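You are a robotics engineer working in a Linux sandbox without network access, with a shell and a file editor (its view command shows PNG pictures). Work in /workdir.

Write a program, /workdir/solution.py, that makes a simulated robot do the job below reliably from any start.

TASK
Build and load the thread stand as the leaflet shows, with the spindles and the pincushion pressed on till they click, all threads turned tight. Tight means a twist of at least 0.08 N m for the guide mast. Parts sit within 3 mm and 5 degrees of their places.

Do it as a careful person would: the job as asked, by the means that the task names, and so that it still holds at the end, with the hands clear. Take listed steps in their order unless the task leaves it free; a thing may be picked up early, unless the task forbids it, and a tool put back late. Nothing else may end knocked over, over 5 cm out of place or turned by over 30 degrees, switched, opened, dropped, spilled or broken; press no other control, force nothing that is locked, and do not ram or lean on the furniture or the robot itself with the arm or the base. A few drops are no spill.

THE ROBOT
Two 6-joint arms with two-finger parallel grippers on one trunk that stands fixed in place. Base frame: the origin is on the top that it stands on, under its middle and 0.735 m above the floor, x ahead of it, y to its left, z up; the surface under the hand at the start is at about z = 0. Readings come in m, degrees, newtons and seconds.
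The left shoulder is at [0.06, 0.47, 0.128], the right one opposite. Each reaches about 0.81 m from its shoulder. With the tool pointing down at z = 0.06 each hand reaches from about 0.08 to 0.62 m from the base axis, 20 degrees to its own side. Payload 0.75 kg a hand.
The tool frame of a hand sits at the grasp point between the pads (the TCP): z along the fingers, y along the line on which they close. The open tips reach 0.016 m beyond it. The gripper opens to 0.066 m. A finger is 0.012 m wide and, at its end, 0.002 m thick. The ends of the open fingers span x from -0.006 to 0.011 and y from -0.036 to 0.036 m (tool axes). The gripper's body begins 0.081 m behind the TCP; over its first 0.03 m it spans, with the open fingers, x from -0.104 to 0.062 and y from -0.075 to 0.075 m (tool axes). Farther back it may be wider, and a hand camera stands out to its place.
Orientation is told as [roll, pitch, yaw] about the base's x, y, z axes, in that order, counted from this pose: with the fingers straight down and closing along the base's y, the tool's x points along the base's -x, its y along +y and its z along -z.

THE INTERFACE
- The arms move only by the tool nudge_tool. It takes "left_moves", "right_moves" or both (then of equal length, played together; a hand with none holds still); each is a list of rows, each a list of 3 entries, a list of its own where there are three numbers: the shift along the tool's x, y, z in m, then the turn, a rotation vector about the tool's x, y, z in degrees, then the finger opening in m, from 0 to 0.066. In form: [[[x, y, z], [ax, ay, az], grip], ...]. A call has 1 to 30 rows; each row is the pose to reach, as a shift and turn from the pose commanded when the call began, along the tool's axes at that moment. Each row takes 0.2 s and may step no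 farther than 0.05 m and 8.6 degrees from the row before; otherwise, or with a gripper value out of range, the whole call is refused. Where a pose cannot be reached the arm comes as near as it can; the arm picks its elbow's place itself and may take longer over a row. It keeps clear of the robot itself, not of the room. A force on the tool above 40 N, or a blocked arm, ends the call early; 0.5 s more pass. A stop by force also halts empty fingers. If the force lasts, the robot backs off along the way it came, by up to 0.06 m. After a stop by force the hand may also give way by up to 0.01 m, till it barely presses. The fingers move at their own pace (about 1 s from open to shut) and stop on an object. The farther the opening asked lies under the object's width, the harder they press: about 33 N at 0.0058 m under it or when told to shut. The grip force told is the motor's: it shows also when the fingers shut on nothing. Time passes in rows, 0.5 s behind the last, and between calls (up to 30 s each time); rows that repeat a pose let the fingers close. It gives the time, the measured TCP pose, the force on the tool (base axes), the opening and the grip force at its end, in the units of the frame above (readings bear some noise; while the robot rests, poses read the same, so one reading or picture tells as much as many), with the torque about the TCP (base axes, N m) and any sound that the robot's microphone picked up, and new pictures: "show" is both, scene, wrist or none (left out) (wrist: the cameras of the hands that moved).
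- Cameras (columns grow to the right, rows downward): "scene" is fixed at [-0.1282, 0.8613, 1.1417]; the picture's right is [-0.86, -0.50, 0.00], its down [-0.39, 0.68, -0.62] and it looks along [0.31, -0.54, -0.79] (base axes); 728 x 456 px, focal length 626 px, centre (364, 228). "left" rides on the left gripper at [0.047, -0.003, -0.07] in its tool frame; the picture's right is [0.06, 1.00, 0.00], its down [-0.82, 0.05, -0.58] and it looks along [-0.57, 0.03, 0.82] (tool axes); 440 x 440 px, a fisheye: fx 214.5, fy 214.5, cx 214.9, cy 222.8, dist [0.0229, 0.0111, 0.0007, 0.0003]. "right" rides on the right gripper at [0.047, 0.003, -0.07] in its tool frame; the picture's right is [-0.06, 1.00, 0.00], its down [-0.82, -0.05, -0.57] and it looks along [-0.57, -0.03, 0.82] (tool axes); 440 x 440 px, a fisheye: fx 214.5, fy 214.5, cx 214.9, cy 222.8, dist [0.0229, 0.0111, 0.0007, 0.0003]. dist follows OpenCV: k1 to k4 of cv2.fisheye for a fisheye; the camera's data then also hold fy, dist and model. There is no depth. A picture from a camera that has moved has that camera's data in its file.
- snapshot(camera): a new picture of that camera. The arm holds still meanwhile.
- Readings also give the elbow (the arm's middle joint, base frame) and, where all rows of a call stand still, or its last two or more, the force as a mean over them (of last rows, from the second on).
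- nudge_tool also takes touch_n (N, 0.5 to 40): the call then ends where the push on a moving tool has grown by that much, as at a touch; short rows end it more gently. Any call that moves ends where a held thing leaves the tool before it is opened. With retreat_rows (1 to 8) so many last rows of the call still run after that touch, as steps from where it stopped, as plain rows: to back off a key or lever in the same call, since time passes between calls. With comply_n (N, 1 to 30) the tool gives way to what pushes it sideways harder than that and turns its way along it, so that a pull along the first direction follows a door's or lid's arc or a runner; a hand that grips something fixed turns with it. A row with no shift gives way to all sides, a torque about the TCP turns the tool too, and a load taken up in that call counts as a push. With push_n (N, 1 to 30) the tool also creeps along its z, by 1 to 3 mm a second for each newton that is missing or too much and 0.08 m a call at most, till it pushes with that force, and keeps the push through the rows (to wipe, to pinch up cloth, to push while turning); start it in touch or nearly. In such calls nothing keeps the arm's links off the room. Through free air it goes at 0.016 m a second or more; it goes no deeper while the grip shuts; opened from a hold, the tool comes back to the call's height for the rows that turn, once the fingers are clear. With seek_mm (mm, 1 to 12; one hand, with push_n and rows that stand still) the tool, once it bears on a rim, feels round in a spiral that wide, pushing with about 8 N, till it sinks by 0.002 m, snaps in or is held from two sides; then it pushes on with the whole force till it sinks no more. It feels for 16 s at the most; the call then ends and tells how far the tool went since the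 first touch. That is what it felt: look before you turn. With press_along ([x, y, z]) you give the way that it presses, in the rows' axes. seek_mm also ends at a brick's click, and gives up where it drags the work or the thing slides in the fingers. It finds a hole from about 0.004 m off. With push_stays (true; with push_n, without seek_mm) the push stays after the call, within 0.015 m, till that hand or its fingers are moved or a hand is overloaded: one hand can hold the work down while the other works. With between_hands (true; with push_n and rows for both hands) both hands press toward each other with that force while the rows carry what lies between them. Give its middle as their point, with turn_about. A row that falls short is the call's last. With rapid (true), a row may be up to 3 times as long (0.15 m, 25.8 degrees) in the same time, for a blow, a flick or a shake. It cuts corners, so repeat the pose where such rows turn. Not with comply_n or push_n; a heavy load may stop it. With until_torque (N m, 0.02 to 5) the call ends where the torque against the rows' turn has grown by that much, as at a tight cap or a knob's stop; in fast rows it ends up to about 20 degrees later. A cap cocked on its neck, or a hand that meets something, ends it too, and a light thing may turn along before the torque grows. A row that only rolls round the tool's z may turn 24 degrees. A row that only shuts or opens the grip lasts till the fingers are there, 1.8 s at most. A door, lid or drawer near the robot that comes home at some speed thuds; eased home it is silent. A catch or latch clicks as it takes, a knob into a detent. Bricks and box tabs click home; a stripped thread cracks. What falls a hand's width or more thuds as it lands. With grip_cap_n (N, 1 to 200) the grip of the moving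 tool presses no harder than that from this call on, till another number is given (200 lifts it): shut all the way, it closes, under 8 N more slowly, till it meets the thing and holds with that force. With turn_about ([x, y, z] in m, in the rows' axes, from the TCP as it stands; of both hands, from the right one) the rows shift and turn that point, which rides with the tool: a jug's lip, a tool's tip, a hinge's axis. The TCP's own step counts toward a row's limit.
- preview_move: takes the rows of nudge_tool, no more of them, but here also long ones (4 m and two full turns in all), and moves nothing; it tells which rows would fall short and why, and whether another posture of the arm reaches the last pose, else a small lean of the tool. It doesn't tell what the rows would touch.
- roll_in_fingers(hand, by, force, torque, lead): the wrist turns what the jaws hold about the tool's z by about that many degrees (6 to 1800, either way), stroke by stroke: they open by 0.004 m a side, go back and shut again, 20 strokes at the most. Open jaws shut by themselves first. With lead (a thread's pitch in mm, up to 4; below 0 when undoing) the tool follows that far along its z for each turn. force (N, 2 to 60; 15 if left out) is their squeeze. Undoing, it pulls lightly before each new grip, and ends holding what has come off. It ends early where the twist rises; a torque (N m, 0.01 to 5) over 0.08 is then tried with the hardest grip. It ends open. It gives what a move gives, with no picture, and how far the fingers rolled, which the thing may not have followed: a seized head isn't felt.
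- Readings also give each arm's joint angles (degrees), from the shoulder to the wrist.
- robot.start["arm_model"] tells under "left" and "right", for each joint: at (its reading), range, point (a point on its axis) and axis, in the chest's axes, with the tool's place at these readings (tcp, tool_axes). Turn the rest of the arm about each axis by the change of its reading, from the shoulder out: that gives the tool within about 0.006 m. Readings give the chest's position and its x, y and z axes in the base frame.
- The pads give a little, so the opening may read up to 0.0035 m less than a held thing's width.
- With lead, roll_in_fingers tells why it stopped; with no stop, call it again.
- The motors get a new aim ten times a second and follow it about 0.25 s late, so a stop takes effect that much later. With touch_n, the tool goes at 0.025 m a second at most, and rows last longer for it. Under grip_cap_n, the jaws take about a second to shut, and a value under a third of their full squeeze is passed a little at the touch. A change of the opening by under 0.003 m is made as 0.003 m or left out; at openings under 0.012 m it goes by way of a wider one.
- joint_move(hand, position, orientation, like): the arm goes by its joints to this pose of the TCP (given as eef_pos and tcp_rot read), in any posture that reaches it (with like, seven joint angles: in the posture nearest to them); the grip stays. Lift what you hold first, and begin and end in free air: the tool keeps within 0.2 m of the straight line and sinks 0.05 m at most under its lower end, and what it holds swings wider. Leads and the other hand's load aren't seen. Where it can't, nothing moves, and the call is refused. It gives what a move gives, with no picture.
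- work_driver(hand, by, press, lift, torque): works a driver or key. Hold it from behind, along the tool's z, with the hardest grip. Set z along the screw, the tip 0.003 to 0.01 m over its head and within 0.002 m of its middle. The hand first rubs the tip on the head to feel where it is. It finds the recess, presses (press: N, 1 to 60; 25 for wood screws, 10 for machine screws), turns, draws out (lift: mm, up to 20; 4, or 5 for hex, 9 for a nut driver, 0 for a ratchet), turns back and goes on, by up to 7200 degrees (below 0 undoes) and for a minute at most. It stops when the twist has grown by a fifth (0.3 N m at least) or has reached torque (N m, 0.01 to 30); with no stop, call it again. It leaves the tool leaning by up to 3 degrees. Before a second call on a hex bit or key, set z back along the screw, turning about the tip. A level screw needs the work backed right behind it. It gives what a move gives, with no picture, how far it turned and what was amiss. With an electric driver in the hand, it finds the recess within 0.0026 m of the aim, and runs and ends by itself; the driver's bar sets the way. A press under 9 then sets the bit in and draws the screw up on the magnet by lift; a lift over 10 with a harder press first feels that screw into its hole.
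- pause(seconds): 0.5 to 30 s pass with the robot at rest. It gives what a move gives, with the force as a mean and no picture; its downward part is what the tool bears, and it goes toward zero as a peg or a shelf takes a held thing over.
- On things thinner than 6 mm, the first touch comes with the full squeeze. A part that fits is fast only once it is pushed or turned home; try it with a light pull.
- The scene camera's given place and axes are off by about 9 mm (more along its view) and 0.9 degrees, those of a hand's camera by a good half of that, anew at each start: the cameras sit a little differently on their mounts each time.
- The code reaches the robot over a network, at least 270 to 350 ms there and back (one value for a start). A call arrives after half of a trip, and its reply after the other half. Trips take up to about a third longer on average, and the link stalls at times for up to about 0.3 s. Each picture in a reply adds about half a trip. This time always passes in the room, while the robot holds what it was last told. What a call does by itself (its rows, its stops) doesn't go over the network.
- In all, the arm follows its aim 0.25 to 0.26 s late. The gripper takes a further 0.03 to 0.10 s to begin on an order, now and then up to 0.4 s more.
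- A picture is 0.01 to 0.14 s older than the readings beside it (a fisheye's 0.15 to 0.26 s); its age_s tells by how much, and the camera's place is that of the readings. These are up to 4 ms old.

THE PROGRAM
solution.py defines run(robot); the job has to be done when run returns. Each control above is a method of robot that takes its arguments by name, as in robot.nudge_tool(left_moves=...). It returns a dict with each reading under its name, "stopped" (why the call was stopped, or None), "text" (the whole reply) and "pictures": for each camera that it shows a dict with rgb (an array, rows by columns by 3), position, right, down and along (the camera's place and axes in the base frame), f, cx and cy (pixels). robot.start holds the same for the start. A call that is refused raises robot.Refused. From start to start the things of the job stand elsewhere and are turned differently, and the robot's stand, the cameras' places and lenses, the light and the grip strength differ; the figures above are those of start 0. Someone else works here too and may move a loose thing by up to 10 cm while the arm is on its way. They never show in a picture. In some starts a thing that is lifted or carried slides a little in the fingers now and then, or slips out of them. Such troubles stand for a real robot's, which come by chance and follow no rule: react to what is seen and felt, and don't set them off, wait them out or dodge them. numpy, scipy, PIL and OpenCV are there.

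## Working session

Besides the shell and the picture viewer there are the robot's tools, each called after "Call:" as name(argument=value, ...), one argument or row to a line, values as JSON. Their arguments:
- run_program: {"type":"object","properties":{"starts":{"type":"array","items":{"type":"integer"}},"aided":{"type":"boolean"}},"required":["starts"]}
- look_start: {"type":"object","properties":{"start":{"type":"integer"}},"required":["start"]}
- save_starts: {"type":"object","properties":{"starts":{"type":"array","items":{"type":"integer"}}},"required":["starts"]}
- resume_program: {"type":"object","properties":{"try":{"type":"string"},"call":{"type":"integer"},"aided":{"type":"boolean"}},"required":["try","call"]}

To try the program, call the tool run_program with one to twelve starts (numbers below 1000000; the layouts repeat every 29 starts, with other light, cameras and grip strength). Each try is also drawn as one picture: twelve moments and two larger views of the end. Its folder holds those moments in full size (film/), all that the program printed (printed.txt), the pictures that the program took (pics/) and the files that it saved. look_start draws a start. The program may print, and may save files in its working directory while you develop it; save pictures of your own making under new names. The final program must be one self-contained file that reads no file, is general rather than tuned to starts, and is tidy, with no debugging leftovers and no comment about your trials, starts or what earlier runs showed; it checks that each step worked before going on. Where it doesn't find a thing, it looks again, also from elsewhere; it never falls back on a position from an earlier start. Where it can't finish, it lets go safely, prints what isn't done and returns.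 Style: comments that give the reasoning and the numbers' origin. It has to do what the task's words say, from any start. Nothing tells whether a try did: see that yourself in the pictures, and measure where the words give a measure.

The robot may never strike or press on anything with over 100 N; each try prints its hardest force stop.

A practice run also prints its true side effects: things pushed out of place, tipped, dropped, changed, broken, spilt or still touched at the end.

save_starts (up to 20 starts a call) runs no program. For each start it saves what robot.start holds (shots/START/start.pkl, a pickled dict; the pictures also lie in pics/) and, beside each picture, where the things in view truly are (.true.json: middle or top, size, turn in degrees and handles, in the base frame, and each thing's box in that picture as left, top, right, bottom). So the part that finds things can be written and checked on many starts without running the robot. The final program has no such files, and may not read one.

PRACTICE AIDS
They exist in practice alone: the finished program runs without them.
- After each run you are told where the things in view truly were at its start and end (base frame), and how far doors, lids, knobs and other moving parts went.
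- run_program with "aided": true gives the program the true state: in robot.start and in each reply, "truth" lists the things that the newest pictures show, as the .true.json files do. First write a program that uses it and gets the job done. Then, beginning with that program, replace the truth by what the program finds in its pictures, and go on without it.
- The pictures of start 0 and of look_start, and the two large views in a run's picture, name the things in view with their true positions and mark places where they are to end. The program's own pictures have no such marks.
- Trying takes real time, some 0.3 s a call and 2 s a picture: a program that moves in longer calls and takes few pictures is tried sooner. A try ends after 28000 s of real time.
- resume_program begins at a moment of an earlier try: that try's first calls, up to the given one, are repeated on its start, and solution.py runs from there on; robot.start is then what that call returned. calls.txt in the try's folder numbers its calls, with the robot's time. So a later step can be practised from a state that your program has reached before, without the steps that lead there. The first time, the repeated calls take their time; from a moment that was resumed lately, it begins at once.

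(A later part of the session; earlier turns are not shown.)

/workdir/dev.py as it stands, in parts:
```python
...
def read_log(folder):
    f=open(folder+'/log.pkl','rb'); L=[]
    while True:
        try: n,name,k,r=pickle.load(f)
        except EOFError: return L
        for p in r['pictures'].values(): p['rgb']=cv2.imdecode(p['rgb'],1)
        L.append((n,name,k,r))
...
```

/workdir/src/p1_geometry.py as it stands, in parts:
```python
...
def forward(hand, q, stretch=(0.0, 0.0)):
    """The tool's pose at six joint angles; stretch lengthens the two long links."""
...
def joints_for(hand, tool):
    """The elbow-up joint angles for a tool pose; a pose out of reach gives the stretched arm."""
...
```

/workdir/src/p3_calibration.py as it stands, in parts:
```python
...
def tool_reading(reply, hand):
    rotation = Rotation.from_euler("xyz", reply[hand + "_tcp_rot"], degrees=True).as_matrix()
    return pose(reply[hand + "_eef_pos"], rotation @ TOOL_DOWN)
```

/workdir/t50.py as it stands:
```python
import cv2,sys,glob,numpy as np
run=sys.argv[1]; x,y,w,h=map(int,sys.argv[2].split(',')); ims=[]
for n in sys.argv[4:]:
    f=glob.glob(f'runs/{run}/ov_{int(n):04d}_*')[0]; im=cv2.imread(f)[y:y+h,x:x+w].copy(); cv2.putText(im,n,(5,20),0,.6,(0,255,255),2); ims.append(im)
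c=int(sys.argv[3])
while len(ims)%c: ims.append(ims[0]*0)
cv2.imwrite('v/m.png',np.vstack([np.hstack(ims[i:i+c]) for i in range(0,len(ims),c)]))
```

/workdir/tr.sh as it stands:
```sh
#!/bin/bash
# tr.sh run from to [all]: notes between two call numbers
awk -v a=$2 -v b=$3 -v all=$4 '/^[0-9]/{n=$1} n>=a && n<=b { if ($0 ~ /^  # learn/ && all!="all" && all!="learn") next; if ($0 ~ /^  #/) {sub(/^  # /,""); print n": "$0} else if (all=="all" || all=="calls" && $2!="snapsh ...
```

Call:
run_program(
  starts=[3,4,7,8,0,1],
  aided=true,
)

```text
start 3: the program ran to its end; ended at 3643 s after 2332 calls; force stops 1, the hardest at 40 N; side effects: none; picture: runs/030_start3/film.png
truly, at the start (base frame, m): thread stand base middle [0.38, 0.05, 0.024], turned -90.0 degrees; cone holder middle [0.405, 0.416, 0.024], turned 72.0 degrees; quilting thread cone middle [0.451, -0.47, 0.033], turned 84.0 degrees; large metal bobbin middle [0.327, -0.177, 0.015], turned 62.0 degrees; cone holder middle [0.342, 0.257, 0.024], turned -73.0 degrees; quilting thread cone middle [0.511, 0.086, 0.042], turned 54.0 degrees; large metal bobbin middle [0.358, -0.294, 0.015], turned -152.0 degrees; cone holder middle [0.531, 0.435, 0.024], turned -178.0 degrees; quilting thread cone middle [0.497, -0.316, 0.042], turned 164.0 degrees; large metal bobbin middle [0.359, -0.368, 0.015], turned 177.0 degrees; thread guide bar middle [0.249, 0.126, 0.014], turned 105.0 degrees; steel spindle middle [0.47, 0.375, 0.058], turned 90.0 degrees; steel spindle middle [0.47, 0.33, 0.058], turned 90.0 degrees; steel spindle middle [0.47, 0.285, 0.058], turned 90.0 degrees; guide mast middle [0.47, 0.42, 0.088], turned 90.0 degrees; guide mast middle [0.47, 0.24, 0.088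], turned 90.0 degrees
truly, at the end (base frame, m): thread stand base middle [0.332, 0.221, 0.024], turned -76.0 degrees; quilting thread cone middle [0.316, 0.288, 0.06], turned -121.0 degrees; large metal bobbin middle [0.271, 0.275, 0.029], turned 175.0 degrees; quilting thread cone middle [0.33, 0.22, 0.06], turned 46.0 degrees; large metal bobbin middle [0.288, 0.209, 0.029], turned -19.0 degrees; quilting thread cone middle [0.349, 0.156, 0.06], turned -142.0 degrees; large metal bobbin middle [0.359, -0.368, 0.015], turned 177.0 degrees; thread guide bar middle [0.249, 0.126, 0.014], turned 105.0 degrees; steel spindle middle [0.349, 0.155, 0.058], turned -63.0 degrees; steel spindle middle [0.332, 0.221, 0.058], turned 135.0 degrees; guide mast middle [0.35, 0.339, 0.101], turned -66.0 degrees; guide mast middle [0.405, 0.126, 0.098], turned 54.0 degrees; red pincushion middle [0.318, 0.103, 0.037], turned 111.0 degrees; drilled parts block middle [0.467, 0.331, 0.02], turned -90.0 degrees; thread project board middle [0.38, 0.05, 0.005], turned -90.0 degrees
pincushion: the pincushion doesn't go on
cone holder: a part under it came loose
beige cone: the beige cone is no longer where it was
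beige cone: the left hand was stopped: stopped in row 1 (left hand): the force on the tool passed its limit at 40 N (the readings are from after the stop); the commanded pose is now the measured one
beige bobbin: the beige bobbin isn't in its place
beige bobbin: the beige bobbin isn't in its place
beige bobbin: the beige bobbin isn't in its place
beige bobbin: the beige bobbin isn't in its place
beige bobbin: the beige bobbin isn't in its place
beige bobbin: the beige bobbin isn't in its place
beige bobbin: the beige bobbin isn't in its place
beige bobbin: the beige bobbin isn't in its place
beige bobbin: the beige bobbin isn't in its place
beige bobbin: the beige bobbin isn't in its place
GAVE UP the beige bobbin isn't in its place
calls 2332 cpu 232 t 3642.6

start 4: the program ran to its end; ended at 2998 s after 1927 calls; force stops 0; side effects: none; picture: runs/030_start4/film.png
truly, at the start (base frame, m): thread stand base middle [0.38, 0.05, 0.024], turned -90.0 degrees; cone holder middle [0.388, 0.336, 0.024], turned -87.0 degrees; quilting thread cone middle [0.446, -0.465, 0.033], turned 110.0 degrees; large metal bobbin middle [0.347, -0.378, 0.015], turned 7.0 degrees; cone holder middle [0.436, 0.492, 0.02], turned -64.0 degrees; quilting thread cone middle [0.494, -0.021, 0.042], turned -147.0 degrees; large metal bobbin middle [0.321, -0.111, 0.015], turned -1.0 degrees; cone holder middle [0.368, 0.234, 0.024], turned -155.0 degrees; quilting thread cone middle [0.432, -0.34, 0.042], turned 3.0 degrees; large metal bobbin middle [0.348, -0.218, 0.015], turned -172.0 degrees; thread guide bar middle [0.224, 0.317, 0.014], turned -137.0 degrees; steel spindle middle [0.47, 0.375, 0.058], turned 90.0 degrees; steel spindle middle [0.47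, 0.33, 0.058], turned 90.0 degrees; steel spindle middle [0.47, 0.285, 0.058], turned 90.0 degrees; guide mast middle [0.47, 0.42, 0.088], turned 90.0 degrees; guide mast middle [0.47, 0.24, 0.088], turned 90.0 degrees
truly, at the end (base frame, m): thread stand base middle [0.294, 0.162, 0.024], turned -105.0 degrees; cone holder middle [0.293, 0.162, 0.038], turned -147.0 degrees; quilting thread cone middle [0.446, -0.465, 0.033], turned 110.0 degrees; large metal bobbin middle [0.347, -0.378, 0.015], turned 7.0 degrees; cone holder middle [0.429, 0.117, 0.024], turned 162.0 degrees; quilting thread cone middle [0.494, -0.021, 0.042], turned -147.0 degrees; large metal bobbin middle [0.321, -0.111, 0.015], turned -1.0 degrees; cone holder middle [0.311, 0.228, 0.038], turned -121.0 degrees; quilting thread cone middle [0.432, -0.34, 0.042], turned 3.0 degrees; large metal bobbin middle [0.348, -0.218, 0.015], turned -172.0 degrees; thread guide bar middle [0.224, 0.317, 0.014], turned -137.0 degrees; steel spindle middle [0.276, 0.096, 0.058], turned -92.0 degrees; steel spindle middle [0.294, 0.162, 0.058], turned 108.0 degrees; guide mast middle [0.368, 0.256, 0.098], turned 66.0 degrees; guide mast middle [0.311, 0.044, 0.098], turned 75.0 degrees; red pincushion middle [0.224, 0.067, 0.037], turned -156.0 degrees
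cone holder: a part under it came loose
cone holder: a part under it came loose
cone holder: a part under it came loose
cone holder: a part under it came loose
cone holder: a part under it came loose
cone holder: a part under it came loose
cone holder: a part under it came loose
cone holder: a part under it came loose
cone holder: a part under it came loose
cone holder: a part under it came loose
cone holder: a part under it came loose
cone holder: a part under it came loose
spindle: the spindle isn't fast
cone holder: a part under it came loose
cone holder: a part under it came loose
cone holder: a part under it came loose
cone holder: a part under it came loose
GAVE UP a part under it came loose
calls 1927 cpu 244 t 2998.2

start 7: the program ran to its end; ended at 1981 s after 1134 calls; force stops 0; side effects: none; picture: runs/030_start7/film.png
truly, at the start (base frame, m): thread stand base middle [0.383, -0.002, 0.024], turned -90.0 degrees; cone holder middle [0.398, 0.271, 0.024], turned -176.0 degrees; quilting thread cone middle [0.54, -0.392, 0.042], turned 128.0 degrees; large metal bobbin middle [0.314, -0.18, 0.015], turned -162.0 degrees; cone holder middle [0.358, 0.17, 0.024], turned -12.0 degrees; quilting thread cone middle [0.517, -0.168, 0.042], turned 48.0 degrees; large metal bobbin middle [0.337, -0.35, 0.015], turned -178.0 degrees; cone holder middle [0.541, 0.319, 0.024], turned -88.0 degrees; quilting thread cone middle [0.399, -0.45, 0.038], turned 78.0 degrees; large metal bobbin middle [0.35, -0.307, 0.015], turned 47.0 degrees; thread guide bar middle [0.226, 0.26, 0.014], turned 118.0 degrees; steel spindle middle [0.474, 0.323, 0.058], turned 90.0 degrees; steel spindle middle [0.474, 0.278, 0.058], turned 90.0 degrees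; steel spindle middle [0.474, 0.233, 0.058], turned 90.0 degrees; guide mast middle [0.474, 0.368, 0.088], turned 90.0 degrees; guide mast middle [0.474, 0.188, 0.088], turned 90.0 degrees
truly, at the end (base frame, m): thread stand base middle [0.284, 0.169, 0.024], turned -93.0 degrees; cone holder middle [0.281, 0.101, 0.038], turned 63.0 degrees; quilting thread cone middle [0.158, -0.015, 0.033], turned -166.0 degrees; large metal bobbin middle [0.314, -0.18, 0.015], turned -162.0 degrees; cone holder middle [0.287, 0.237, 0.038], turned -83.0 degrees; quilting thread cone middle [0.517, -0.168, 0.042], turned 48.0 degrees; large metal bobbin middle [0.337, -0.35, 0.015], turned -178.0 degrees; cone holder middle [0.284, 0.169, 0.038], turned -130.0 degrees; quilting thread cone middle [0.399, -0.451, 0.038], turned 78.0 degrees; large metal bobbin middle [0.35, -0.306, 0.015], turned 47.0 degrees; thread guide bar middle [0.141, 0.181, 0.005], turned 90.0 degrees; steel spindle middle [0.284, 0.169, 0.058], turned 69.0 degrees; steel spindle middle [0.287, 0.237, 0.058], turned 66.0 degrees; steel spindle middle [0.281, 0.101, 0.058], turned -62.0 degrees; guide mast middle [0.336, 0.277, 0.098], turned 68.0 degrees; guide mast middle [0.326, 0.057, 0.098], turned 97.0 degrees
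cone holder: a part under it came loose
cone holder: a part under it came loose
blue cone: the blue cone is no longer where it was
blue cone: the blue cone is no longer where it was
blue cone: the blue cone is no longer where it was
blue cone: the blue cone is no longer where it was
blue cone: the blue cone is no longer where it was
blue cone: the blue cone is no longer where it was
blue cone: the blue cone is no longer where it was
blue cone: the blue cone is no longer where it was
blue cone: the blue cone is no longer where it was
blue cone: the blue cone is no longer where it was
GAVE UP the blue cone is no longer where it was
calls 1134 cpu 157 t 1980.7

start 8: the program ran to its end; ended at 1859 s after 1154 calls; force stops 0; side effects: none; picture: runs/030_start8/film.png
truly, at the start (base frame, m): thread stand base middle [0.38, -0.05, 0.024], turned -90.0 degrees; cone holder middle [0.351, 0.153, 0.024], turned -76.0 degrees; quilting thread cone middle [0.546, -0.329, 0.042], turned 176.0 degrees; large metal bobbin middle [0.36, -0.31, 0.015], turned 90.0 degrees; cone holder middle [0.548, 0.332, 0.024], turned 172.0 degrees; quilting thread cone middle [0.505, -0.133, 0.042], turned 7.0 degrees; large metal bobbin middle [0.32, -0.436, 0.015], turned 170.0 degrees; cone holder middle [0.373, 0.216, 0.024], turned 7.0 degrees; quilting thread cone middle [0.428, -0.495, 0.039], turned -15.0 degrees; large metal bobbin middle [0.336, -0.252, 0.015], turned 67.0 degrees; thread guide bar middle [0.212, 0.276, 0.014], turned 136.0 degrees; steel spindle middle [0.47, 0.275, 0.058], turned 90.0 degrees; steel spindle middle [0.47, 0.23, 0.058], turned 90.0 degrees; steel spindle middle [0.47, 0.185, 0.058], turned 90.0 degrees; guide mast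 middle [0.47, 0.32, 0.088], turned 90.0 degrees; guide mast middle [0.47, 0.14, 0.088], turned 90.0 degrees
truly, at the end (base frame, m): thread stand base middle [0.267, 0.176, 0.024], turned -89.0 degrees; cone holder middle [0.267, 0.177, 0.038], turned -100.0 degrees; quilting thread cone middle [0.155, -0.019, 0.033], turned -82.0 degrees; large metal bobbin middle [0.36, -0.31, 0.015], turned 90.0 degrees; cone holder middle [0.268, 0.108, 0.038], turned -164.0 degrees; quilting thread cone middle [0.505, -0.133, 0.042], turned 7.0 degrees; large metal bobbin middle [0.32, -0.436, 0.015], turned 170.0 degrees; quilting thread cone middle [0.428, -0.496, 0.039], turned -16.0 degrees; large metal bobbin middle [0.336, -0.252, 0.015], turned 67.0 degrees; thread guide bar middle [0.133, 0.179, 0.005], turned 90.0 degrees; steel spindle middle [0.267, 0.176, 0.058], turned 129.0 degrees; steel spindle middle [0.268, 0.108, 0.058], turned 132.0 degrees; guide mast middle [0.312, 0.287, 0.098], turned 71.0 degrees; guide mast middle [0.315, 0.067, 0.098], turned 82.0 degrees; red pincushion middle [0.225, 0.066, 0.037], turned 23.0 degrees; drilled parts block middle [0.467, 0.23, 0.02], turned -90.0 degrees
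cone holder: a part under it came loose
blue cone: the fingers met 34 mm instead of the blue cone
blue cone: the fingers met 34 mm instead of the blue cone
blue cone: the fingers met 34 mm instead of the blue cone
blue cone: the fingers met 34 mm instead of the blue cone
blue cone: the fingers met 34 mm instead of the blue cone
blue cone: the fingers met 34 mm instead of the blue cone
blue cone: the blue cone lies otherwise than it seemed
blue cone: the blue cone is no longer where it was
blue cone: the blue cone is no longer where it was
blue cone: the blue cone is no longer where it was
GAVE UP the blue cone is no longer where it was
calls 1154 cpu 124 t 1858.6

start 0: the program ran to its end; ended at 4853 s after 3411 calls; force stops 0; side effects: none; picture: runs/030_start0/film.png
truly, at the start (base frame, m): thread stand base middle [0.399, -0.003, 0.024], turned -179.0 degrees; cone holder middle [0.347, 0.147, 0.024], turned -18.0 degrees; quilting thread cone middle [0.502, -0.246, 0.042], turned -2.0 degrees; large metal bobbin middle [0.36, -0.21, 0.015], turned 90.0 degrees; cone holder middle [0.375, 0.33, 0.024], turned 90.0 degrees; quilting thread cone middle [0.441, -0.126, 0.042], turned 126.0 degrees; large metal bobbin middle [0.32, -0.332, 0.015], turned 13.0 degrees; cone holder middle [0.317, 0.207, 0.024], turned 81.0 degrees; quilting thread cone middle [0.545, -0.391, 0.039], turned -48.0 degrees; large metal bobbin middle [0.369, -0.124, 0.015], turned 166.0 degrees; thread guide bar middle [0.304, 0.413, 0.014], turned -76.0 degrees; steel spindle middle [0.47, 0.375, 0.058], turned 90.0 degrees; steel spindle middle [0.47, 0.33, 0.058], turned 90.0 degrees; steel spindle middle [0.47, 0.285, 0.058], turned 90.0 degrees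; guide mast middle [0.47, 0.42, 0.088], turned 90.0 degrees; guide mast middle [0.47, 0.24, 0.088], turned 90.0 degrees
truly, at the end (base frame, m): thread stand base middle [0.288, 0.133, 0.024], turned 87.0 degrees; cone holder middle [0.292, 0.201, 0.038], turned -162.0 degrees; quilting thread cone middle [0.284, 0.066, 0.06], turned 152.0 degrees; large metal bobbin middle [0.33, 0.063, 0.029], turned 83.0 degrees; quilting thread cone middle [0.286, 0.133, 0.06], turned 177.0 degrees; large metal bobbin middle [0.334, 0.131, 0.029], turned -46.0 degrees; quilting thread cone middle [0.29, 0.201, 0.06], turned 13.0 degrees; large metal bobbin middle [0.338, 0.199, 0.029], turned 69.0 degrees; thread guide bar middle [0.241, 0.135, 0.163], turned -93.0 degrees; steel spindle middle [0.291, 0.201, 0.058], turned 20.0 degrees; steel spindle middle [0.288, 0.133, 0.058], turned 111.0 degrees; steel spindle middle [0.284, 0.065, 0.058], turned 151.0 degrees; guide mast middle [0.235, 0.026, 0.098], turned -2.0 degrees; red pincushion middle [0.336, 0.241, 0.037], turned 11.0 degrees; drilled parts block middle [0.465, 0.331, 0.02], turned -91.0 degrees; thread project board middle [0.38, 0.05, 0.005], turned -90.0 degrees
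cone holder: a part under it came loose
cone holder: a part under it came loose
cone holder: a part under it came loose
cone holder: the cone holder slipped out of the left hand
beige cone: the beige cone is no longer where it was
pink cone: the fingers met 34 mm instead of the pink cone
pink cone: the fingers met 34 mm instead of the pink cone
pink cone: the fingers met 34 mm instead of the pink cone
pink cone: the fingers met 34 mm instead of the pink cone
pink cone: the fingers met 34 mm instead of the pink cone
pink cone: the pink cone is no longer where it was
beige bobbin: the base is no longer where it was
beige bobbin: the beige bobbin doesn't go on
beige bobbin: the base is no longer where it was
beige bobbin: the left hand was stopped: stopped in row 2 (left hand): the arm was blocked (hand on the other arm); the commanded pose is now the measured one
pink bobbin: the base is no longer where it was
pink bobbin: the base is no longer where it was
guide bar: the base is no longer where it was
DONE
calls 3411 cpu 238 t 4853.0

start 1: the program ran to its end; ended at 2414 s after 1548 calls; force stops 0; side effects: none; picture: runs/030_start1/film.png
truly, at the start (base frame, m): thread stand base middle [0.472, 0.054, 0.024], turned 84.0 degrees; cone holder middle [0.389, 0.351, 0.024], turned -32.0 degrees; quilting thread cone middle [0.523, -0.275, 0.042], turned -44.0 degrees; large metal bobbin middle [0.314, -0.218, 0.015], turned -43.0 degrees; cone holder middle [0.395, 0.454, 0.024], turned -85.0 degrees; quilting thread cone middle [0.502, -0.144, 0.042], turned -80.0 degrees; large metal bobbin middle [0.348, -0.292, 0.015], turned -85.0 degrees; cone holder middle [0.56, 0.402, 0.021], turned 169.0 degrees; quilting thread cone middle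 [0.383, -0.472, 0.033], turned -101.0 degrees; large metal bobbin middle [0.312, -0.16, 0.015], turned 162.0 degrees; thread guide bar middle [0.211, 0.151, 0.014], turned 81.0 degrees; steel spindle middle [0.47, 0.375, 0.058], turned 90.0 degrees; steel spindle middle [0.47, 0.33, 0.058], turned 90.0 degrees; steel spindle middle [0.47, 0.285, 0.058], turned 90.0 degrees; guide mast middle [0.47, 0.42, 0.088], turned 90.0 degrees; guide mast middle [0.47, 0.24, 0.088], turned 90.0 degrees
truly, at the end (base frame, m): thread stand base middle [0.281, 0.1, 0.024], turned 76.0 degrees; quilting thread cone middle [0.265, 0.034, 0.06], turned 131.0 degrees; large metal bobbin middle [0.309, 0.023, 0.029], turned -108.0 degrees; quilting thread cone middle [0.279, 0.101, 0.06], turned -69.0 degrees; large metal bobbin middle [0.326, 0.09, 0.029], turned -117.0 degrees; quilting thread cone middle [0.299, 0.166, 0.06], turned -116.0 degrees; large metal bobbin middle [0.312, -0.16, 0.015], turned 162.0 degrees; thread guide bar middle [0.159, 0.161, 0.005], turned 76.0 degrees; steel spindle middle [0.281, 0.1, 0.058], turned 109.0 degrees; steel spindle middle [0.264, 0.034, 0.058], turned 149.0 degrees; guide mast middle [0.208, 0.005, 0.098], turned -32.0 degrees; guide mast middle [0.263, 0.219, 0.098], turned 67.0 degrees; red pincushion middle [0.35, 0.196, 0.037], turned -126.0 degrees; drilled parts block middle [0.466, 0.332, 0.02], turned -91.0 degrees; thread project board middle [0.38, 0.05, 0.005], turned -90.0 degrees
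pink cone: the fingers met 34 mm instead of the pink cone
beige bobbin: the beige bobbin isn't in its place
beige bobbin: no hand can move the beige bobbin
beige bobbin: no hand can move the beige bobbin
beige bobbin: no hand can move the beige bobbin
beige bobbin: no hand can move the beige bobbin
beige bobbin: no hand can move the beige bobbin
beige bobbin: no hand can move the beige bobbin
beige bobbin: no hand can move the beige bobbin
beige bobbin: no hand can move the beige bobbin
beige bobbin: no hand can move the beige bobbin
GAVE UP no hand can move the beige bobbin
calls 1548 cpu 212 t 2413.4
```

```bash
cd /workdir; cp -r src bak/src_run030; for s in 3 4 7; do echo "== $s"; python3 pk.py 030_start$s | cut -c1-2300; done
```

```text
== 3
| aside | 52 ConHolL0 | 103 slid [340.63 207.09] -75.95887588572504 True | 116 MasL0 5 d-4 STOP@150(stopped in row 5 (left hand): the torque grew by the amount asked; the) tw[-0.09 -0.08 -0.11 -0.14] | 190 slid [339.14 222.68] -74.5691382070082 True | 201 MasL0 6 d-3 STOP@242(stopped in row 14 (left hand): the torque grew by the amount asked; th) tw[-0.15 -0.17 -0.22 -0.08] | 262 PinR30 3 -4 0 2 -2 0 -2 0 0 -3 0 0 -1 0 -0 0 0 1 0 0 !!621 the pincushion doesn't go on 1 0 2 1 3 P8 <snap@726> P12 d0 | 738 SpiL0 -1 8 <snap@782> P8 d-0 | 796 SpiL0 7 <snap@825> d-1 | 841 SpiL0 7 <snap@870> P8 d-2 | 886 ConHolL0 -1 <pop@914> 1 !!918 a part under it came loose reach[ 0.77 0.43 -0.02] 0.62 reach[0.8 0.3 0.13] 0.74 <snap@951> P8 | 964 ConHolL0 -1 <pop@999> 8 d-2 seat1.5/.66 reach[1.02 0.02 0.07] 0.57 reach[ 0.79 -0.04 0.11] 0.59 <snap@1027> P8 | 1038 ConHolL0 8 d-1 seat2.4/.62 | 1089 ConHolL10 <pop@1107> 8 d-1 seat2.2/.57 reach[ 0.22 -0.05 0.05] 0.53 reach[ 0.23 -0.15 0.1 ] 0.57 <snap@1145> P8 | aside | 1158 BluConR0 | 1194 BluConL10 2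 6 d-1 seat1.8/.68 !!1248 the beige cone is no longer where it was | 1265 BeiConL20 IH[ 0.1 0. -0.3 0. -0.2 -0. ] 0.47 0.47 IH[ 0. 0. -0.1 0. -0.1 -0. ] 0.42 0.42 2 IH[ 0.1 -0. -0.1 0. -0.2 -0. ] 0.41 0.41 9 STOP@1342(stopped in row 1 (left hand): the force on the tool passed its limit a) !!1342 the left hand was stopped: stopped in row 1 (left hand): the force on the tool passed its limit at 40 N (the readings are from after the stop); the commanded pose is now the measured one IH[ 1.4 -0.1 2.7 0.3 1.6 -0. ] 0.33 0.37 IH[ 1.1 -0.1 3.2 0.3 2.2 0. ] 0.30 0.39 10 d-4 seat2.0/.67 | aside | 1396 PinConR0 | 1430 PinConL10 -2 8 d-1 seat1.7/.72 | aside | 1487 BluBobR0 | 1519 BluBobL10 9 d-1 seat2.3/.65 | aside | 1568 BeiBobR0 | 1598 BeiBobL10 -0 8 d-2 seat4.8/.81 seat4.9/.85 seat4.8/.90 !!1661 the beige bobbin isn't in its place | 1675 BeiBobL10 8 d-2 seat4.6/.75 seat4.1/.82 seat4.1/.86 !!1720 the beige bobbin isn't in its place | 1736 BeiBobL10 0 -1 0 -2 5 d-2 seat4.7/.75 seat4.4/.82 seat4.4/.85 !!1839 the beige bobbin isn't in its place | 1854 BeiBobL10 8 d-2 seat4.8/.75 seat4.5/.83 seat4.4/.87 !!1901 the beige bobbin isn't in its place | 1915 BeiBobL10 4 -1 8 d-3 seat4.6/.73 seat4.2/.82 seat4.3/.87 !!1987 the beige bobbin isn't in its place | 
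== 4
| aside | 53 ConHolL0 | 103 slid [290.04 159.56] -104.96522675681496 True | 114 MasL0 5 d-4 STOP@156(stopped in row 14 (left hand): the torque grew by the amount asked; th) tw[-0.11 -0.13 -0.19 -0.15] | 180 MasL0 1 5 d-4 STOP@244(stopped in row 14 (left hand): the torque grew by the amount asked; th) tw[-0.06 -0.1  -0.18 -0.2 ] | 265 PinR20 -0 7 P8 <snap@309> P12 d-0 | 324 SpiL0 -1 -1 -1 7 <snap@388> P8 d-1 | 402 SpiL0 8 <snap@430> P8 d-1 | 443 SpiL0 7 <snap@470> d-1 | 488 ConHolL0 -2 -1 -2 -1 -1 -1 -2 -1 <pop@581> !!581 a part under it came loose reach[0.47 0.09 0.05] 0.71 reach[ 0.31 -0.05 0.06] 0.64 P8 <snap@615> P13 | 627 ConHolL10 -2 <pop@651> -2 !!654 a part under it came loose reach[0.74 0.23 0.03] 0.76 reach[0.41 0.28 0.14] 0.63 <snap@688> P8 | 700 ConHolL10 -2 -2 <pop@727> !!727 a part under it came loose reach[0.67 0.13 0.01] 0.72 reach[0.16 0.15 0.1 ] 0.72 <snap@761> P8 | 774 ConHolL10 IH[ 1.3 -0.1 -2.6 0.1 1. -0. ] 0.75 0.75 <pop@786> 2 !!796 a part under it came loose reach[0.47 0.09 0.08] 0.71 reach[ 0.18 0.35 -0.01] 0.64 <snap@830> P8 | 842 ConHolL10 -2 -2 -3 -3 -3 -2 <pop@914> -2 !!917 a part under it came loose reach[0.58 0.24 0.03] 0.64 reach[0.39 0.46 0.04] 0.71 <snap@951> P8 | 962 ConHolL10 IH[ 1.3 -0. -2.7 0.2 0.9 -0. ] 0.76 0.76 <pop@976> -2 !!980 a part under it came loose reach[0.75 0.04 0.06] 0.71 reach[0.37 0.04 0.02] 0.67 <snap@1013> P8 | 1026 ConHolL10 -2 <pop@1048> 8 d-3 seat2.3/.72 reach[0.83 0.25 0.03] 0.61 reach[0.44 0.4 0.11] 0.60 <snap@1088> P8 | 1101 ConHolL0 IH[-0.2 -0.1 4.2 -0.1 1. -0. ] 0.24 0.54 -2 -2 -0 -0 1 -0 -0 8 d-1 seat2.4/.70 | 1234 ConHolL12 -2 -2 <pop@1262> !!1262 a part under it came loose reach[ 0.19 0.16 -0.02] 0.61 reach[ 0.13 -0.06 0.06] 0.74 <snap@1294> P8 | 1305 ConHolL10 IH[ 1.4 -0.1 -2.8 0.2 1.1 -0. ] 0.76 0.76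 -2 -3 -2 -2 <pop@1345> !!1345 a part under it came loose reach[ 0.2 -0.13 0.06] 0.76 reach[-0.1 0.02 0.06] 0.70 <snap@1378> | 1390 ConHolL10 IH[ 0.9 -0. -2.7 0.2 0.9 -0. ] 0.69 0.69 -2 -2 -2 IH[ 0.2 -0. -0.1 -0.1 3.3 -0. ] 0.66 0.67 -3 IH[ 0.2 -0.1 0. -0.1 2.6 -0. ] 0.68 0.71 <pop@1437> -2 !!1441 a part under it came loose reach[-0.21 0.26 0.02] 0.63 reach[-0.03 -0.12 0.04] 0.71 <snap@1475> P8 | 1488 ConHolL10 IH[ 1.1 -0.1 -2.9 0. 0.8 -0. ] 0.70 0.70 -2 <pop@1503> !!1503 a part under it came loose
== 7
| aside | 52 GuiBarL0 | aside | 82 ConHolL0 STOP@121(stopped in row 6 (left hand): the held thing left the tool; the comman) | 129 slid [286.94 166.56] -93.40181701617956 True | 143 MasL0 IH[-1.8 -0. -0.2 -0.1 -2.8 0. ] 0.54 0.54 5 d-4 STOP@193(stopped in row 2 (left hand): the torque grew by the amount asked; the) tw[-0.09 -0.12 -0.15 -0.21] | 212 MasL0 5 d-4 STOP@259(stopped in row 4 (left hand): the torque grew by the amount asked; the) tw[-0.14 -0.14 -0.23 -0.14] | 281 PinR20 7 <snap@312> P8 d-0 | 328 SpiL0 -0 8 <snap@370> P8 d-1 | 385 SpiL0 -0 7 <snap@439> P8 d-1 | 454 SpiL0 -1 -1 top2 -1 -1 1 top3 7 P8 <snap@579> P12 d-1 | 594 ConHolL0 -0 7 d-2 seat2.9/.65 | 661 ConHolL10 IH[ 0.4 -0.2 -3.3 0.1 1.1 -0. ] 0.66 0.66 -1 -1 -1 -1 -1 -1 -1 <pop@755> !!755 a part under it came loose reach[0.02 0.32 0.01] 0.59 reach[-0.23 0.4 -0.01] 0.74 <snap@786> P8 | 798 ConHolL0 <pop@816> <snap@817> 1 <pop@818> !!818 a part under it came loose reach[0.17 0.43 0.04] 0.62 reach[0.04 0.36 0.1 ] 0.64 <snap@853> | 866 ConHolL0 <pop@880> <snap@884> <pop@888> 8 d-2 seat2.7/.65 reach[ 0.3 -0.11 0.05] 0.62 reach[0.43 0.07 0.1 ] 0.59 <snap@923> | 936 ConHolL10 8 <pop@963> d-0 seat2.7/.61 reach[-0.05 -0.48 -0. ] 0.57 reach[-0.26 -0.32 0.13] 0.58 P8 <snap@994> P13 | aside | 1008 BluConR10 !!1035 the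 blue cone is no longer where it was !!1046 the blue cone is no longer where it was !!1057 the blue cone is no longer where it was !!1068 the blue cone is no longer where it was !!1079 the blue cone is no longer where it was !!1090 the blue cone is no longer where it was !!1098 the blue cone is no longer where it was !!1109 the blue cone is no longer where it was !!1120 the blue cone is no longer where it was !!1131 the blue cone is no longer where it was
```

```bash
cd /workdir; cat > t73.py <<'E'
from dev import *
def torques(h,r):
    q=joints_for(h,tool_reading(r,h)); T=forward(h,q); F=np.array(r[h+'_ft_force']); M=np.array(r[h+'_wrist_torque']); tau=[]; J=[]
    for e in np.eye(6):
        U=forward(h,q+1e-5*e); v=(U[:3,3]-T[:3,3])/1e-5; w=Rotation.from_matrix(U[:3,:3]@T[:3,:3].T).as_rotvec()/1e-5
        tau.append(v@F+w@M); J.append(v)
    return q,np.array(tau),np.array(J)
if __name__=='__main__':
    run=sys.argv[1]; a,b=map(int,sys.argv[2:4])
    for n,name,k,r in read_log('runs/'+run):
        if a<=n<=b and name=='nudge_tool':
            h='left' if 'left_moves' in k else 'right'; q,tau,J=torques(h,r)
            f=np.linalg.solve(J[2:5],tau[2:5])
            print(n,len(k[h+'_moves']),(np.array(r[h+'_eef_pos'])*1e3).round(1),'tau',tau,'f',f.round(1),r.get('heard') or '')
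E
python3 t73.py 030_start3 900 915; python3 t73.py 030_start3 986 1003;  python3 t73.py 030_start4 570 581
```

```text
900 1 [312.6 279.7 134.3] tau [-0.05 -0.68 -1.78 -0.05 -0.56 -0.07] f [ 2.7 -1.   3.3] 
901 1 [312.7 279.7 134.2] tau [-0.31 -1.97 -3.14 -0.1  -0.65 -0.  ] f [ 3.4 -0.7  7.7] 
902 1 [312.7 279.7 134.2] tau [-0.51 -1.48 -2.57 -0.2  -0.58 -0.01] f [ 3.3 -0.2  6.1] 
903 5 [311.2 279.5 154.2] tau [-0.25  1.38  1.07 -0.21 -0.33 -0.02] f [ 1.7 -0.3 -5.3] 
904 3 [312.8 279.  151.2] tau [ 0.05 -0.83 -0.76  0.18  0.2   0.06] f [-1.2 -0.   3.6] 
906 5 [312.7 281.1 137.2] tau [ 0.03 -0.72 -1.13  0.06 -0.09  0.02] f [ 0.4 -0.3  3.5] 
908 1 [312.2 280.7 136.9] tau [ 0.07 -0.21 -0.85  0.08 -0.24  0.01] f [ 0.9 -0.9  1.7] 
909 1 [313.2 279.7 135.5] tau [-0.32 -0.01 -1.53 -0.16 -0.78 -0.02] f [ 3.8 -1.3  1.3] 
910 1 [313.4 279.7 135.1] tau [ 0.06 -0.13 -1.32  0.04 -0.58 -0.02] f [ 2.4 -1.6  1.6] 
911 1 [313.5 280.4 135.2] tau [-0.09 -0.3  -1.42  0.08 -0.83 -0.02] f [ 3.3 -2.5  0.7] 
912 1 [313.2 280.6 135.1] tau [-0.11 -0.35 -1.38 -0.1  -0.9  -0.05] f [ 4.1 -1.9  0.1] 
913 1 [312.6 280.9 134.4] tau [ 0.06 -0.34 -1.39  0.03 -0.64 -0.  ] f [ 2.7 -1.7  1.5] 
914 1 [312.4 280.9 133.5] tau [ 0.13 -0.44 -1.25  0.03 -0.37 -0.05] f [ 1.6 -0.9  2.5] pop
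915 1 [312.8 280.6 133.2] tau [-0.1  -0.16 -0.97 -0.06 -0.33 -0.02] f [ 1.6 -0.5  1.7] 
986 1 [313.  279.8 136.7] tau [-0.07 -0.18 -1.83  0.18 -0.9   0.02] f [ 3.4 -3.1  1.8] 
987 1 [313.1 279.8 136.2] tau [-0.22  0.   -1.77  0.06 -0.98  0.03] f [ 4.  -2.8  1.1] 
988 1 [313.3 280.1 135.6] tau [-0.31 -0.02 -2.1  -0.02 -1.23  0.  ] f [ 5.3 -3.1  1. ] 
989 1 [313.2 280.2 134.8] tau [-0.3  -0.19 -1.84 -0.03 -0.93 -0.01] f [ 4.1 -2.3  1.6] 
990 1 [312.5 280.5 132.8] tau [-0.16  0.3  -2.08 -0.06 -1.34 -0.01] f [ 5.8 -3.3  0.3] 
991 1 [312.5 280.2 132.1] tau [ 0.27  0.13 -1.72  0.13 -0.99 -0.02] f [ 3.8 -3.2  0.8] 
992 1 [312.7 280.1 132. ] tau [-0.14 -0.11 -1.33 -0.08 -0.61  0.01] f [ 2.9 -1.2  1.5] 
993 1 [312.8 280.  131.6] tau [ 0.04 -0.24 -1.9   0.06 -0.88 -0.02] f [ 3.6 -2.5  2. ] 
994 1 [313.1 280.1 130.8] tau [-0.1  -0.27 -1.52 -0.07 -0.63 -0.03] f [ 2.9 -1.3  2. ] 
995 1 [312.8 280.4 130.2] tau [ 0.05  0.03 -1.29  0.06 -0.67 -0.01] f [ 2.7 -2.   1. ] 
996 1 [312.5 280.5 129.1] tau [-0.18 -0.37 -1.73 -0.05 -0.72 -0.  ] f [ 3.3 -1.5  2.3] 
997 1 [312.4 280.5 129. ] tau [ 0.18 -0.64 -1.5   0.14 -0.41 -0.  ] f [ 1.5 -1.5  3.1] 
998 1 [313.  281.1 129. ] tau [ 0.01 -0.32 -1.36 -0.03 -0.5  -0.05] f [ 2.3 -1.1  2.1] 
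999 1 [313.8 280.6 126.4] tau [-0.16  0.2  -1.03 -0.1  -0.6  -0.02] f [ 2.8 -1.1  0.4] pop
1000 19 [314.  280.8  62.1] tau [ 0.11 -1.11 -1.22  0.01 -0.04 -0.07] f [0.3 0.2 4.6] 
1001 1 [314.2 282.3  60.1] tau [-0.1  -0.17 -1.93  0.06 -0.97  0.  ] f [ 4.  -2.8  0.6] 
1002 1 [314.7 282.1  59. ] tau [ 0.05 -0.15 -1.23 -0.01 -0.51 -0.04] f [ 2.2 -1.2  1.2] 
1003 1 [313.8 282.6  56.3] tau [ 0.06  0.29 -1.49 -0.01 -0.89 -0.03] f [ 3.9 -2.3 -0.7] 
570 1 [309.8 220.2 132.6] tau [ 0.15 -1.18 -2.36  0.11 -0.74  0.02] f [ 2.2 -2.8  4.5] 
571 1 [309.8 220.1 132.6] tau [-0.43 -2.04 -2.74 -0.22 -0.52  0.  ] f [ 2.5 -0.6  7.1] 
572 5 [309.1 221.1 152.6] tau [-0.08  1.23  0.89 -0.15 -0.26 -0.03] f [ 1.6 -0.6 -4.4] 
573 3 [307.8 220.7 149.4] tau [-0.21 -0.09 -1.86 -0.06 -1.    0.01] f [ 3.8 -3.1  1.6] 
575 6 [306.2 220.7 134.7] tau [-0.18 -1.15 -1.06  0.04  0.1   0.04] f [-0.5  0.4  4.3] 
577 1 [307.  220.2 134.1] tau [ 0.3  -0.44 -0.84  0.27 -0.17  0.05] f [-0.5 -1.5  2.1] 
578 1 [307.3 220.1 133.7] tau [ 0.35 -0.6  -1.21  0.26 -0.32  0.03] f [ 0.1 -2.   2.6] 
579 1 [307.2 221.5 132.2] tau [ 0.16 -0.9  -1.79  0.19 -0.62  0.04] f [ 1.4 -2.8  3.1] 
580 1 [307.3 221.4 132.1] tau [-0.26 -1.88 -2.52 -0.07 -0.47  0.03] f [ 1.8 -1.1  6.5] 
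581 5 [306.9 222.9 151.7] tau [-0.06  1.24  0.78  0.03 -0.31  0.01] f [ 1.1 -1.4 -4.2] pop
```

```bash
cd /workdir; for s in 8 0 1; do echo "== $s"; python3 pk.py 030_start$s | sed 's/STOP@[0-9]*(stopped in row [0-9]* (left hand): the torque grew by the amount asked[^)]*)//g; s/reach\[[^]]*\] [0-9.]* //g' | cut -c1-2600; done; ls runs/030_start4/ov_07[0-9][0-9]* runs/030_start4/ov_04[89]* | tr '\n' ' ' | sed 's/runs.030_start4.ov_//g'
```

```text
== 8
| aside | 52 GuiBarL0 | aside | 82 ConHolL0 | aside | 113 ConHolL0 | 166 slid [277.01 176.64] -89.13258689175856 True | 175 MasL0 -2 5 d-4  tw[-0.16 -0.08 -0.11 -0.15] | 258 MasL0 3 d-4  tw[-0.08 -0.12 -0.15 -0.18] | 320 PinR20 -0 -0 -0 -1 -1 7 P8 P12 P16 <snap@453> P20 d1 | 468 SpiL0 IH[ 2.9 -0.1 -0.2 0.3 3.3 0. ] 0.69 0.74 7 <snap@501> P8 d-1 | 515 SpiL0 -1 -2 -0 top3 7 P8 <snap@585> P12 d-1 | 599 SpiL10 IH[ 3.9 0. -0.8 0.1 3.9 0. ] 0.77 0.77 3 7 <snap@651> P8 d-2 | 665 ConHolL0 <pop@684> 8 d-2 seat2.1/.67 <snap@719> P8 | 730 ConHolL0 -2 -2 -1 -2 2 -2 -2 8 d-2 seat2.4/.71 | 861 ConHolL10 <pop@881> 4 !!886 a part under it came loose <snap@924> P8 | 937 ConHolL10 IH[ 0.9 0. -0.3 0.1 2.6 -0. ] 0.55 0.56 8 <pop@962> d-1 seat2.7/.72 <snap@988> | aside | 1003 BluConR10 !!1007 the fingers met 34 mm instead of the blue cone | aside | 1020 BluConR10 !!1024 the fingers met 34 mm instead of the blue cone | aside | 1036 BluConR10 !!1040 the fingers met 34 mm instead of the blue cone | aside | 1052 BluConR10 !!1056 the fingers met 34 mm instead of the blue cone | aside | 1067 BluConR10 !!1071 the fingers met 34 mm instead of the blue cone | aside | 1083 BluConR10 !!1087 the fingers met 34 mm instead of the blue cone | aside !!1092 the blue cone lies otherwise than it seemed | aside | 1107 BluConR11 !!1133 the blue cone is no longer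 where it was !!1141 the blue cone is no longer where it was !!1151 the blue cone is no longer where it was
== 0
| aside | 52 ConHolL10 | aside | 81 ConHolL0 | 129 slid [292.42 130.47] 86.02730038982956 True | 142 MasL0 -2 -1 5 d-4  tw[-0.11 -0.12 -0.18 -0.2 ] | 233 MasL0 top2 5 d-4  tw[-0.11 -0.08 -0.13 -0.16] | aside | 304 PinR35 | 336 PinL10 -0 6 P8 <snap@378> P12 d-1 | 392 SpiL0 2 top2 -1 1 top4 -0 7 P8 <snap@507> P12 d-2 | 520 SpiL0 7 <snap@546> P8 d-1 | 559 SpiL0 6 <snap@588> P8 d-1 | 602 ConHolL0 -1 0 -3 <pop@662> 4 !!669 a part under it came loose IH[-0. -0.1 3.6 -0. -0.3 -0. ] 0.41 0.72 P8 <snap@699> P13 | 712 ConHolL0 IH[-0.3 0.1 4.7 -0.1 0.3 0. ] 0.23 0.71 3 -0 <pop@748> !!748 a part under it came loose <snap@783> P8 | 796 ConHolL0 -1 -2 <pop@832> -1 !!834 a part under it came loose P8 <snap@871> P13 | 882 ConHolL0 -1 <pop@913> 8 d-2 seat1.8/.67 P8 <snap@953> P13 | 966 ConHolL0 STOP@968(stopped in row 8 (left hand): the held thing left the tool; the comman) !!968 the cone holder slipped out of the left hand | 984 ConHolL0 -1 -1 -2 3 -1 -1 -1 -2 8 d-1 seat1.7/.73 | 1142 ConHolL10 9 <pop@1168> d1 seat1.2/.68 <snap@1200> P8 | 1214 BluConR40 9 d0 seat1.9/.67 | aside | 1267 BeiConR10 !!1291 the beige cone is no longer where it was | 1303 BeiConL10 9 d-1 seat2.1/.72 | aside | 1350 PinConR12 !!1354 the fingers met 34 mm instead of the pink cone | aside | 1368 PinConR12 !!1372 the fingers met 34 mm instead of the pink cone | aside | 1384 PinConR12 !!1388 the fingers met 34 mm instead of the pink cone | aside | 1399 PinConR11 !!1403 the fingers met 34 mm instead of the pink cone | aside | 1412 PinConR11 !!1416 the fingers met 34 mm instead of the pink cone | aside | 1428 PinConR11 !!1454 the pink cone is no longer where it was | 1467 PinConL0 8 d-0 seat1.0/.73 | aside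 | 1515 BluBobR0 | 1545 BluBobL10 -1 4 -2 8 d-1 seat0.7/.63 | aside | 1641 BeiBobR0 | 1669 BeiBobL10 !!1678 the base is no longer where it was -37 -14 -3 -3 -2 -2 -1 -2 -2 -3 -2 -3 -1 -3 -3 -2 -3 -3 -2 -1 !!2392 the beige bobbin doesn't go on -21 -13 -19 -19 -23 -14 -10 -4 1 !!2861 the base is no longer where it was -32 -32 STOP@2984(stopped in row 2 (left hand): the arm was blocked (hand on the other a) !!2984 the left hand was stopped: stopped in row 2 (left hand): the arm was blocked (hand on the other arm); the commanded pose is now the measured one -11 1 -1 8 d-2 seat2.5/.76 | aside | 3129 PinBobR0 | 3161 PinBobL10 !!3170 the base is no longer where it was !!3182 the base is no longer where it was IH[-0.5 -0. 5. 0. 0.4 0. ] 0.26 0.71 -0 -0 -1 8 d-1 seat2.5/.81 | 3284 GuiBarL0 !!3293 the base is no longer where it was IH[-0.2 -0.1 0. 0.7 17.1 0.5] 0.27 0.40 IH[-0. 0. -0.1 0. -0.1 0. ] 0.34 0.34 -
== 1
| aside | 58 GuiBarL0 | aside | 90 PinL20 | 141 slid [289.8 96.81] 76.17138376654286 True | 154 MasL0 1 1 1 1 top2 1 1 0 0 6 d-4  tw[-0.14 -0.18 -0.19 -0.12] | 358 MasL0 6 d-3  tw[-0.21 -0.12 -0.14 -0.06] | 424 PinL0 2 5 <snap@471> P8 d-2 | 485 SpiL0 IH[ 0. 0.1 -0.8 0.1 5.9 0. ] 0.37 0.60 top15 IH[ 1.2 -0. -3.8 0. 0.4 0. ] 0.58 0.69 -2 -1 -0 7 <snap@562> P8 d-2 | 576 SpiL0 IH[-0.1 0.1 -0.6 0.2 6.2 0. ] 0.40 0.63 top16 IH[-0.2 0.1 -3. 0. 0.5 -0. ] 0.45 0.58 -0 top2 -1 0 -1 -1 -2 -0 top3 7 <snap@723> d-1 | 737 SpiL0 IH[ 0.5 0. -2.8 -0.2 -1.4 -0. ] 0.91 0.91 2 2 top2 3 IH[-3.7 0.1 -0.5 -0. 15.2 -0. ] 0.21 0.50 top33 IH[-0. 0.1 -0.2 0.2 -2.7 -0. ] 0.36 0.75 -1 -1 IH[ 2.4 -0.3 -0.2 -0.1 2.9 -0. ] 0.63 0.78 top4 7 <snap@869> d-1 | 887 ConHolL0 -1 <pop@917> 4 d-1 seat2.9/.70 <snap@946> P8 | 960 ConHolL0 -1 4 -0 9 d-2 seat2.9/.68 | 1058 ConHolL9 -0 <pop@1092> 8 d-1 seat2.2/.59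 <snap@1127> P8 | 1143 BluConR30 IH[-0.6 -0. 3. -0. 0.2 -0. ] 0.68 0.68 7 d0 seat1.2/.63 | 1194 BeiConR30 5 6 d-2 seat2.2/.64 | aside | 1259 PinConR40 !!1263 the fingers met 34 mm instead of the pink cone | aside | 1275 PinConR40 | 1311 PinConL10 6 d-1 seat1.7/.64 | 1359 BluBobR10 5 d-2 seat1.5/.62 | aside | 1406 BeiBobR10 | 1435 BeiBobL10 -1 4 -2 9 d-2 seat5.7/.80 seat5.9/.78 seat4.9/.81 !!1525 the beige bobbin isn't in its place !!1529 no hand can move the beige bobbin !!1531 no hand can move the beige bobbin !!1533 no hand can move the beige bobbin !!1535 no hand can move the beige bobbin !!1537 no hand can move the beige bobbin !!1539 no hand can move the beige bobbin !!1541 no hand can move the beige bobbin !!1543 no hand can move the beige bobbin !!1545 no hand can move the beige bobbin
0480_cone_holder.jpg 0482_cone_holder.jpg 0491_cone_holder.jpg 0494_cone_holder.jpg 0496_cone_holder.jpg 0703_cone_holder.jpg 0705_cone_holder.jpg 0707_cone_holder.jpg 0718_cone_holder.jpg 0730_cone_holder.jpg 0732_cone_holder.jpg 0742_cone_holder.jpg 0765_cone_holder.jpg 0767_cone_holder.jpg 0777_cone_holder.jpg 0779_cone_holder.jpg 0781_cone_holder.jpg 0799_cone_holder.jpg 
```

```bash
cd /workdir; python3 t50.py 030_start4 300,300,280,300 5 494 496 707 777 779 781 1104 1106 1237 1239; python3 -c "
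import cv2
im=cv2.imread('v/m.png'); cv2.imwrite('v/m.png',cv2.resize(im,None,fx=1.3,fy=1.3,interpolation=cv2.INTER_CUBIC))" 2>&1 | tail -1; ls runs/030_start4/ov_1[12][0-3][0-9]_cone* | tr '\n' ' ' | sed 's/runs.030_start4.ov_//g; s/_cone_holder.jpg//g'
```

```text
1104 1106 1108 1116 1128 1139 1224 1227 1229 1237 Traceback (most recent call last):
  File "/workdir/t50.py", line 4, in <module>
    f=glob.glob(f'runs/{run}/ov_{int(n):04d}_*')[0]; im=cv2.imread(f)[y:y+h,x:x+w].copy(); cv2.putText(im,n,(5,20),0,.6,(0,255,255),2); ims.append(im)
      ~~~~~~~~~~~~~~~~~~~~~~~~~~~~~~~~~~~~~~~~~~^^^
IndexError: list index out of range
```

```bash
cd /workdir; python3 t50.py 030_start4 320,280,220,240 4 494 496 777 779 1104 1106 1116 1237; python3 -c "
import cv2
im=cv2.imread('v/m.png'); cv2.imwrite('v/m.png',cv2.resize(im,None,fx=1.8,fy=1.8,interpolation=cv2.INTER_CUBIC))"; ./tr.sh 030_start4 480 500 | grep -E "in hand|sight|pick"; ./tr.sh 030_start4 764 785 | grep -E "in hand|sight|pick"; cat src/p2b_shapes.py | sed -n 4,52p
```

```text
480: sight cone holder [1.99 0.01 0. ] tilt 0 merit 0.76
482: sight cone holder [-0.02 -0.08 0. ] tilt 0 merit 0.82
488: pick cone holder left [-0.77 -0.63 -0.11] lean 0
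491: in hand cone holder [0.4 0.1 -0.8 0.1 0.9 0. ] 0.78 0.78
494: in hand cone holder [0.1 -0.1 -0.3 0.1 0.3 -0. ] 0.73 0.73
496: in hand cone holder [0.1 -0. -0.2 0.1 0.1 -0. ] 0.73 0.73
765: sight cone holder [0.69 -0.38 0. ] tilt 0 merit 0.75
767: sight cone holder [0.19 0.08 0. ] tilt 0 merit 0.82
774: pick cone holder left [-0.31 0.39 -0.9 ] lean 10
777: in hand cone holder [1.3 -0.1 -2.6 0.1 1. -0. ] 0.75 0.75
779: in hand cone holder [0.2 0. 0.1 0. 1.2 -0. ] 0.71 0.72
781: in hand cone holder [0. -0. -0. 0. 0.2 -0. ] 0.74 0.74

    def __init__(self, profile, look, rings=(), spacing=2.5):
        corners = MM * np.array([(0, profile[0][1]), *profile, (0, profile[-1][1])], float)
        self.radii, self.heights = corners.T
        self.look, self.spacing = look, spacing * MM
        rise = unit(np.diff(corners, axis=0))
        self.normals = np.c_[rise[:, 1], -rise[:, 0]]  # of each face: outward and upward parts
        # Each convex corner is a circle, of which a stretch can be part of the silhouette.
        circles = [(self._circle(*corners[i + 1], look), self.normals[i], self.normals[i + 1])
                   for i in range(len(rise) - 1)
                   if rise[i, 0] * rise[i + 1, 1] - rise[i, 1] * rise[i + 1, 0] > 1e-3]
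        self.circles = np.vstack([points for points, _, _ in circles])
        self.faces = [np.vstack([c[0][:, 6:9] * c[k][0] + UP * c[k][1] for c in circles]) for k in (1, 2)]
        self.rings = np.vstack([np.zeros((0, 13))] + [self._circle(MM * r, MM * z, ring_look)
                                                      for r, z, ring_look in rings])

    def _circle(self, radius, height, look):
        return ring_edge(height * UP, radius, look, max(12, int(2 * np.pi * radius / self.spacing)))

    def radius_at(self, height):
        return np.interp(height, self.heights + 1e-9 * np.arange(len(self.heights)), self.radii, 0, 0)

    def _hidden(self, points, eye, beyond):
        """Whether the shape lies before these points, or with beyond, anywhere on their rays."""
        steps = 3 * self.radii.max() * np.linspace(-1 if beyond else 0.02, 1, 41) ** 3
        probes = points[:, None] + steps[:, None] * unit(eye - points)[:, None]
        return (np.hypot(probes[..., 0], probes[..., 1]) < self.radius_at(probes[..., 2]) - 0.3 * MM).any(1)

    def outline(self, eye):
        rim = self.circles.copy()
        facing = [((eye - rim[:, :3]) * normals).sum(1) for normals in self.faces]
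        rim[:, 6:9] = unit(self.faces[0] * abs(facing[1])[:, None] + self.faces[1] * abs(facing[0])[:, None])
        edges = [rim[facing[0] * facing[1] < 0]]
        bearing, distance = np.arctan2(eye[1], eye[0]), np.hypot(eye[0], eye[1]) + 1e-9
        for i, (outward, upward) in enumerate(self.normals):
            radii, heights = self.radii[i:i + 2], self.heights[i:i + 2]
            count = int(round(np.hypot(np.ptp(radii), np.ptp(heights)) / self.spacing))
            if outward < 0.05 or not count:
                continue
            cosine = (radii[0] - upward / outward * (eye[2] - heights[0])) / distance
            for side in (1, -1) if abs(cosine) < 1 else ():
                radial = about_z(bearing + side * np.arccos(cosine))[:, 0]
                ends = radii[:, None] * radial + heights[:, None] * UP
                edges.append(line_edge(*ends, outward * radial + upward * UP, self.look, min(count, 14)))
        edges = np.vstack(edges)
        edges = edges[~self._hidden(edges[:, :3], eye, True)]
        return np.vstack([edges, self.rings[~self._hidden(self.rings[:, :3], eye, False)]])
```

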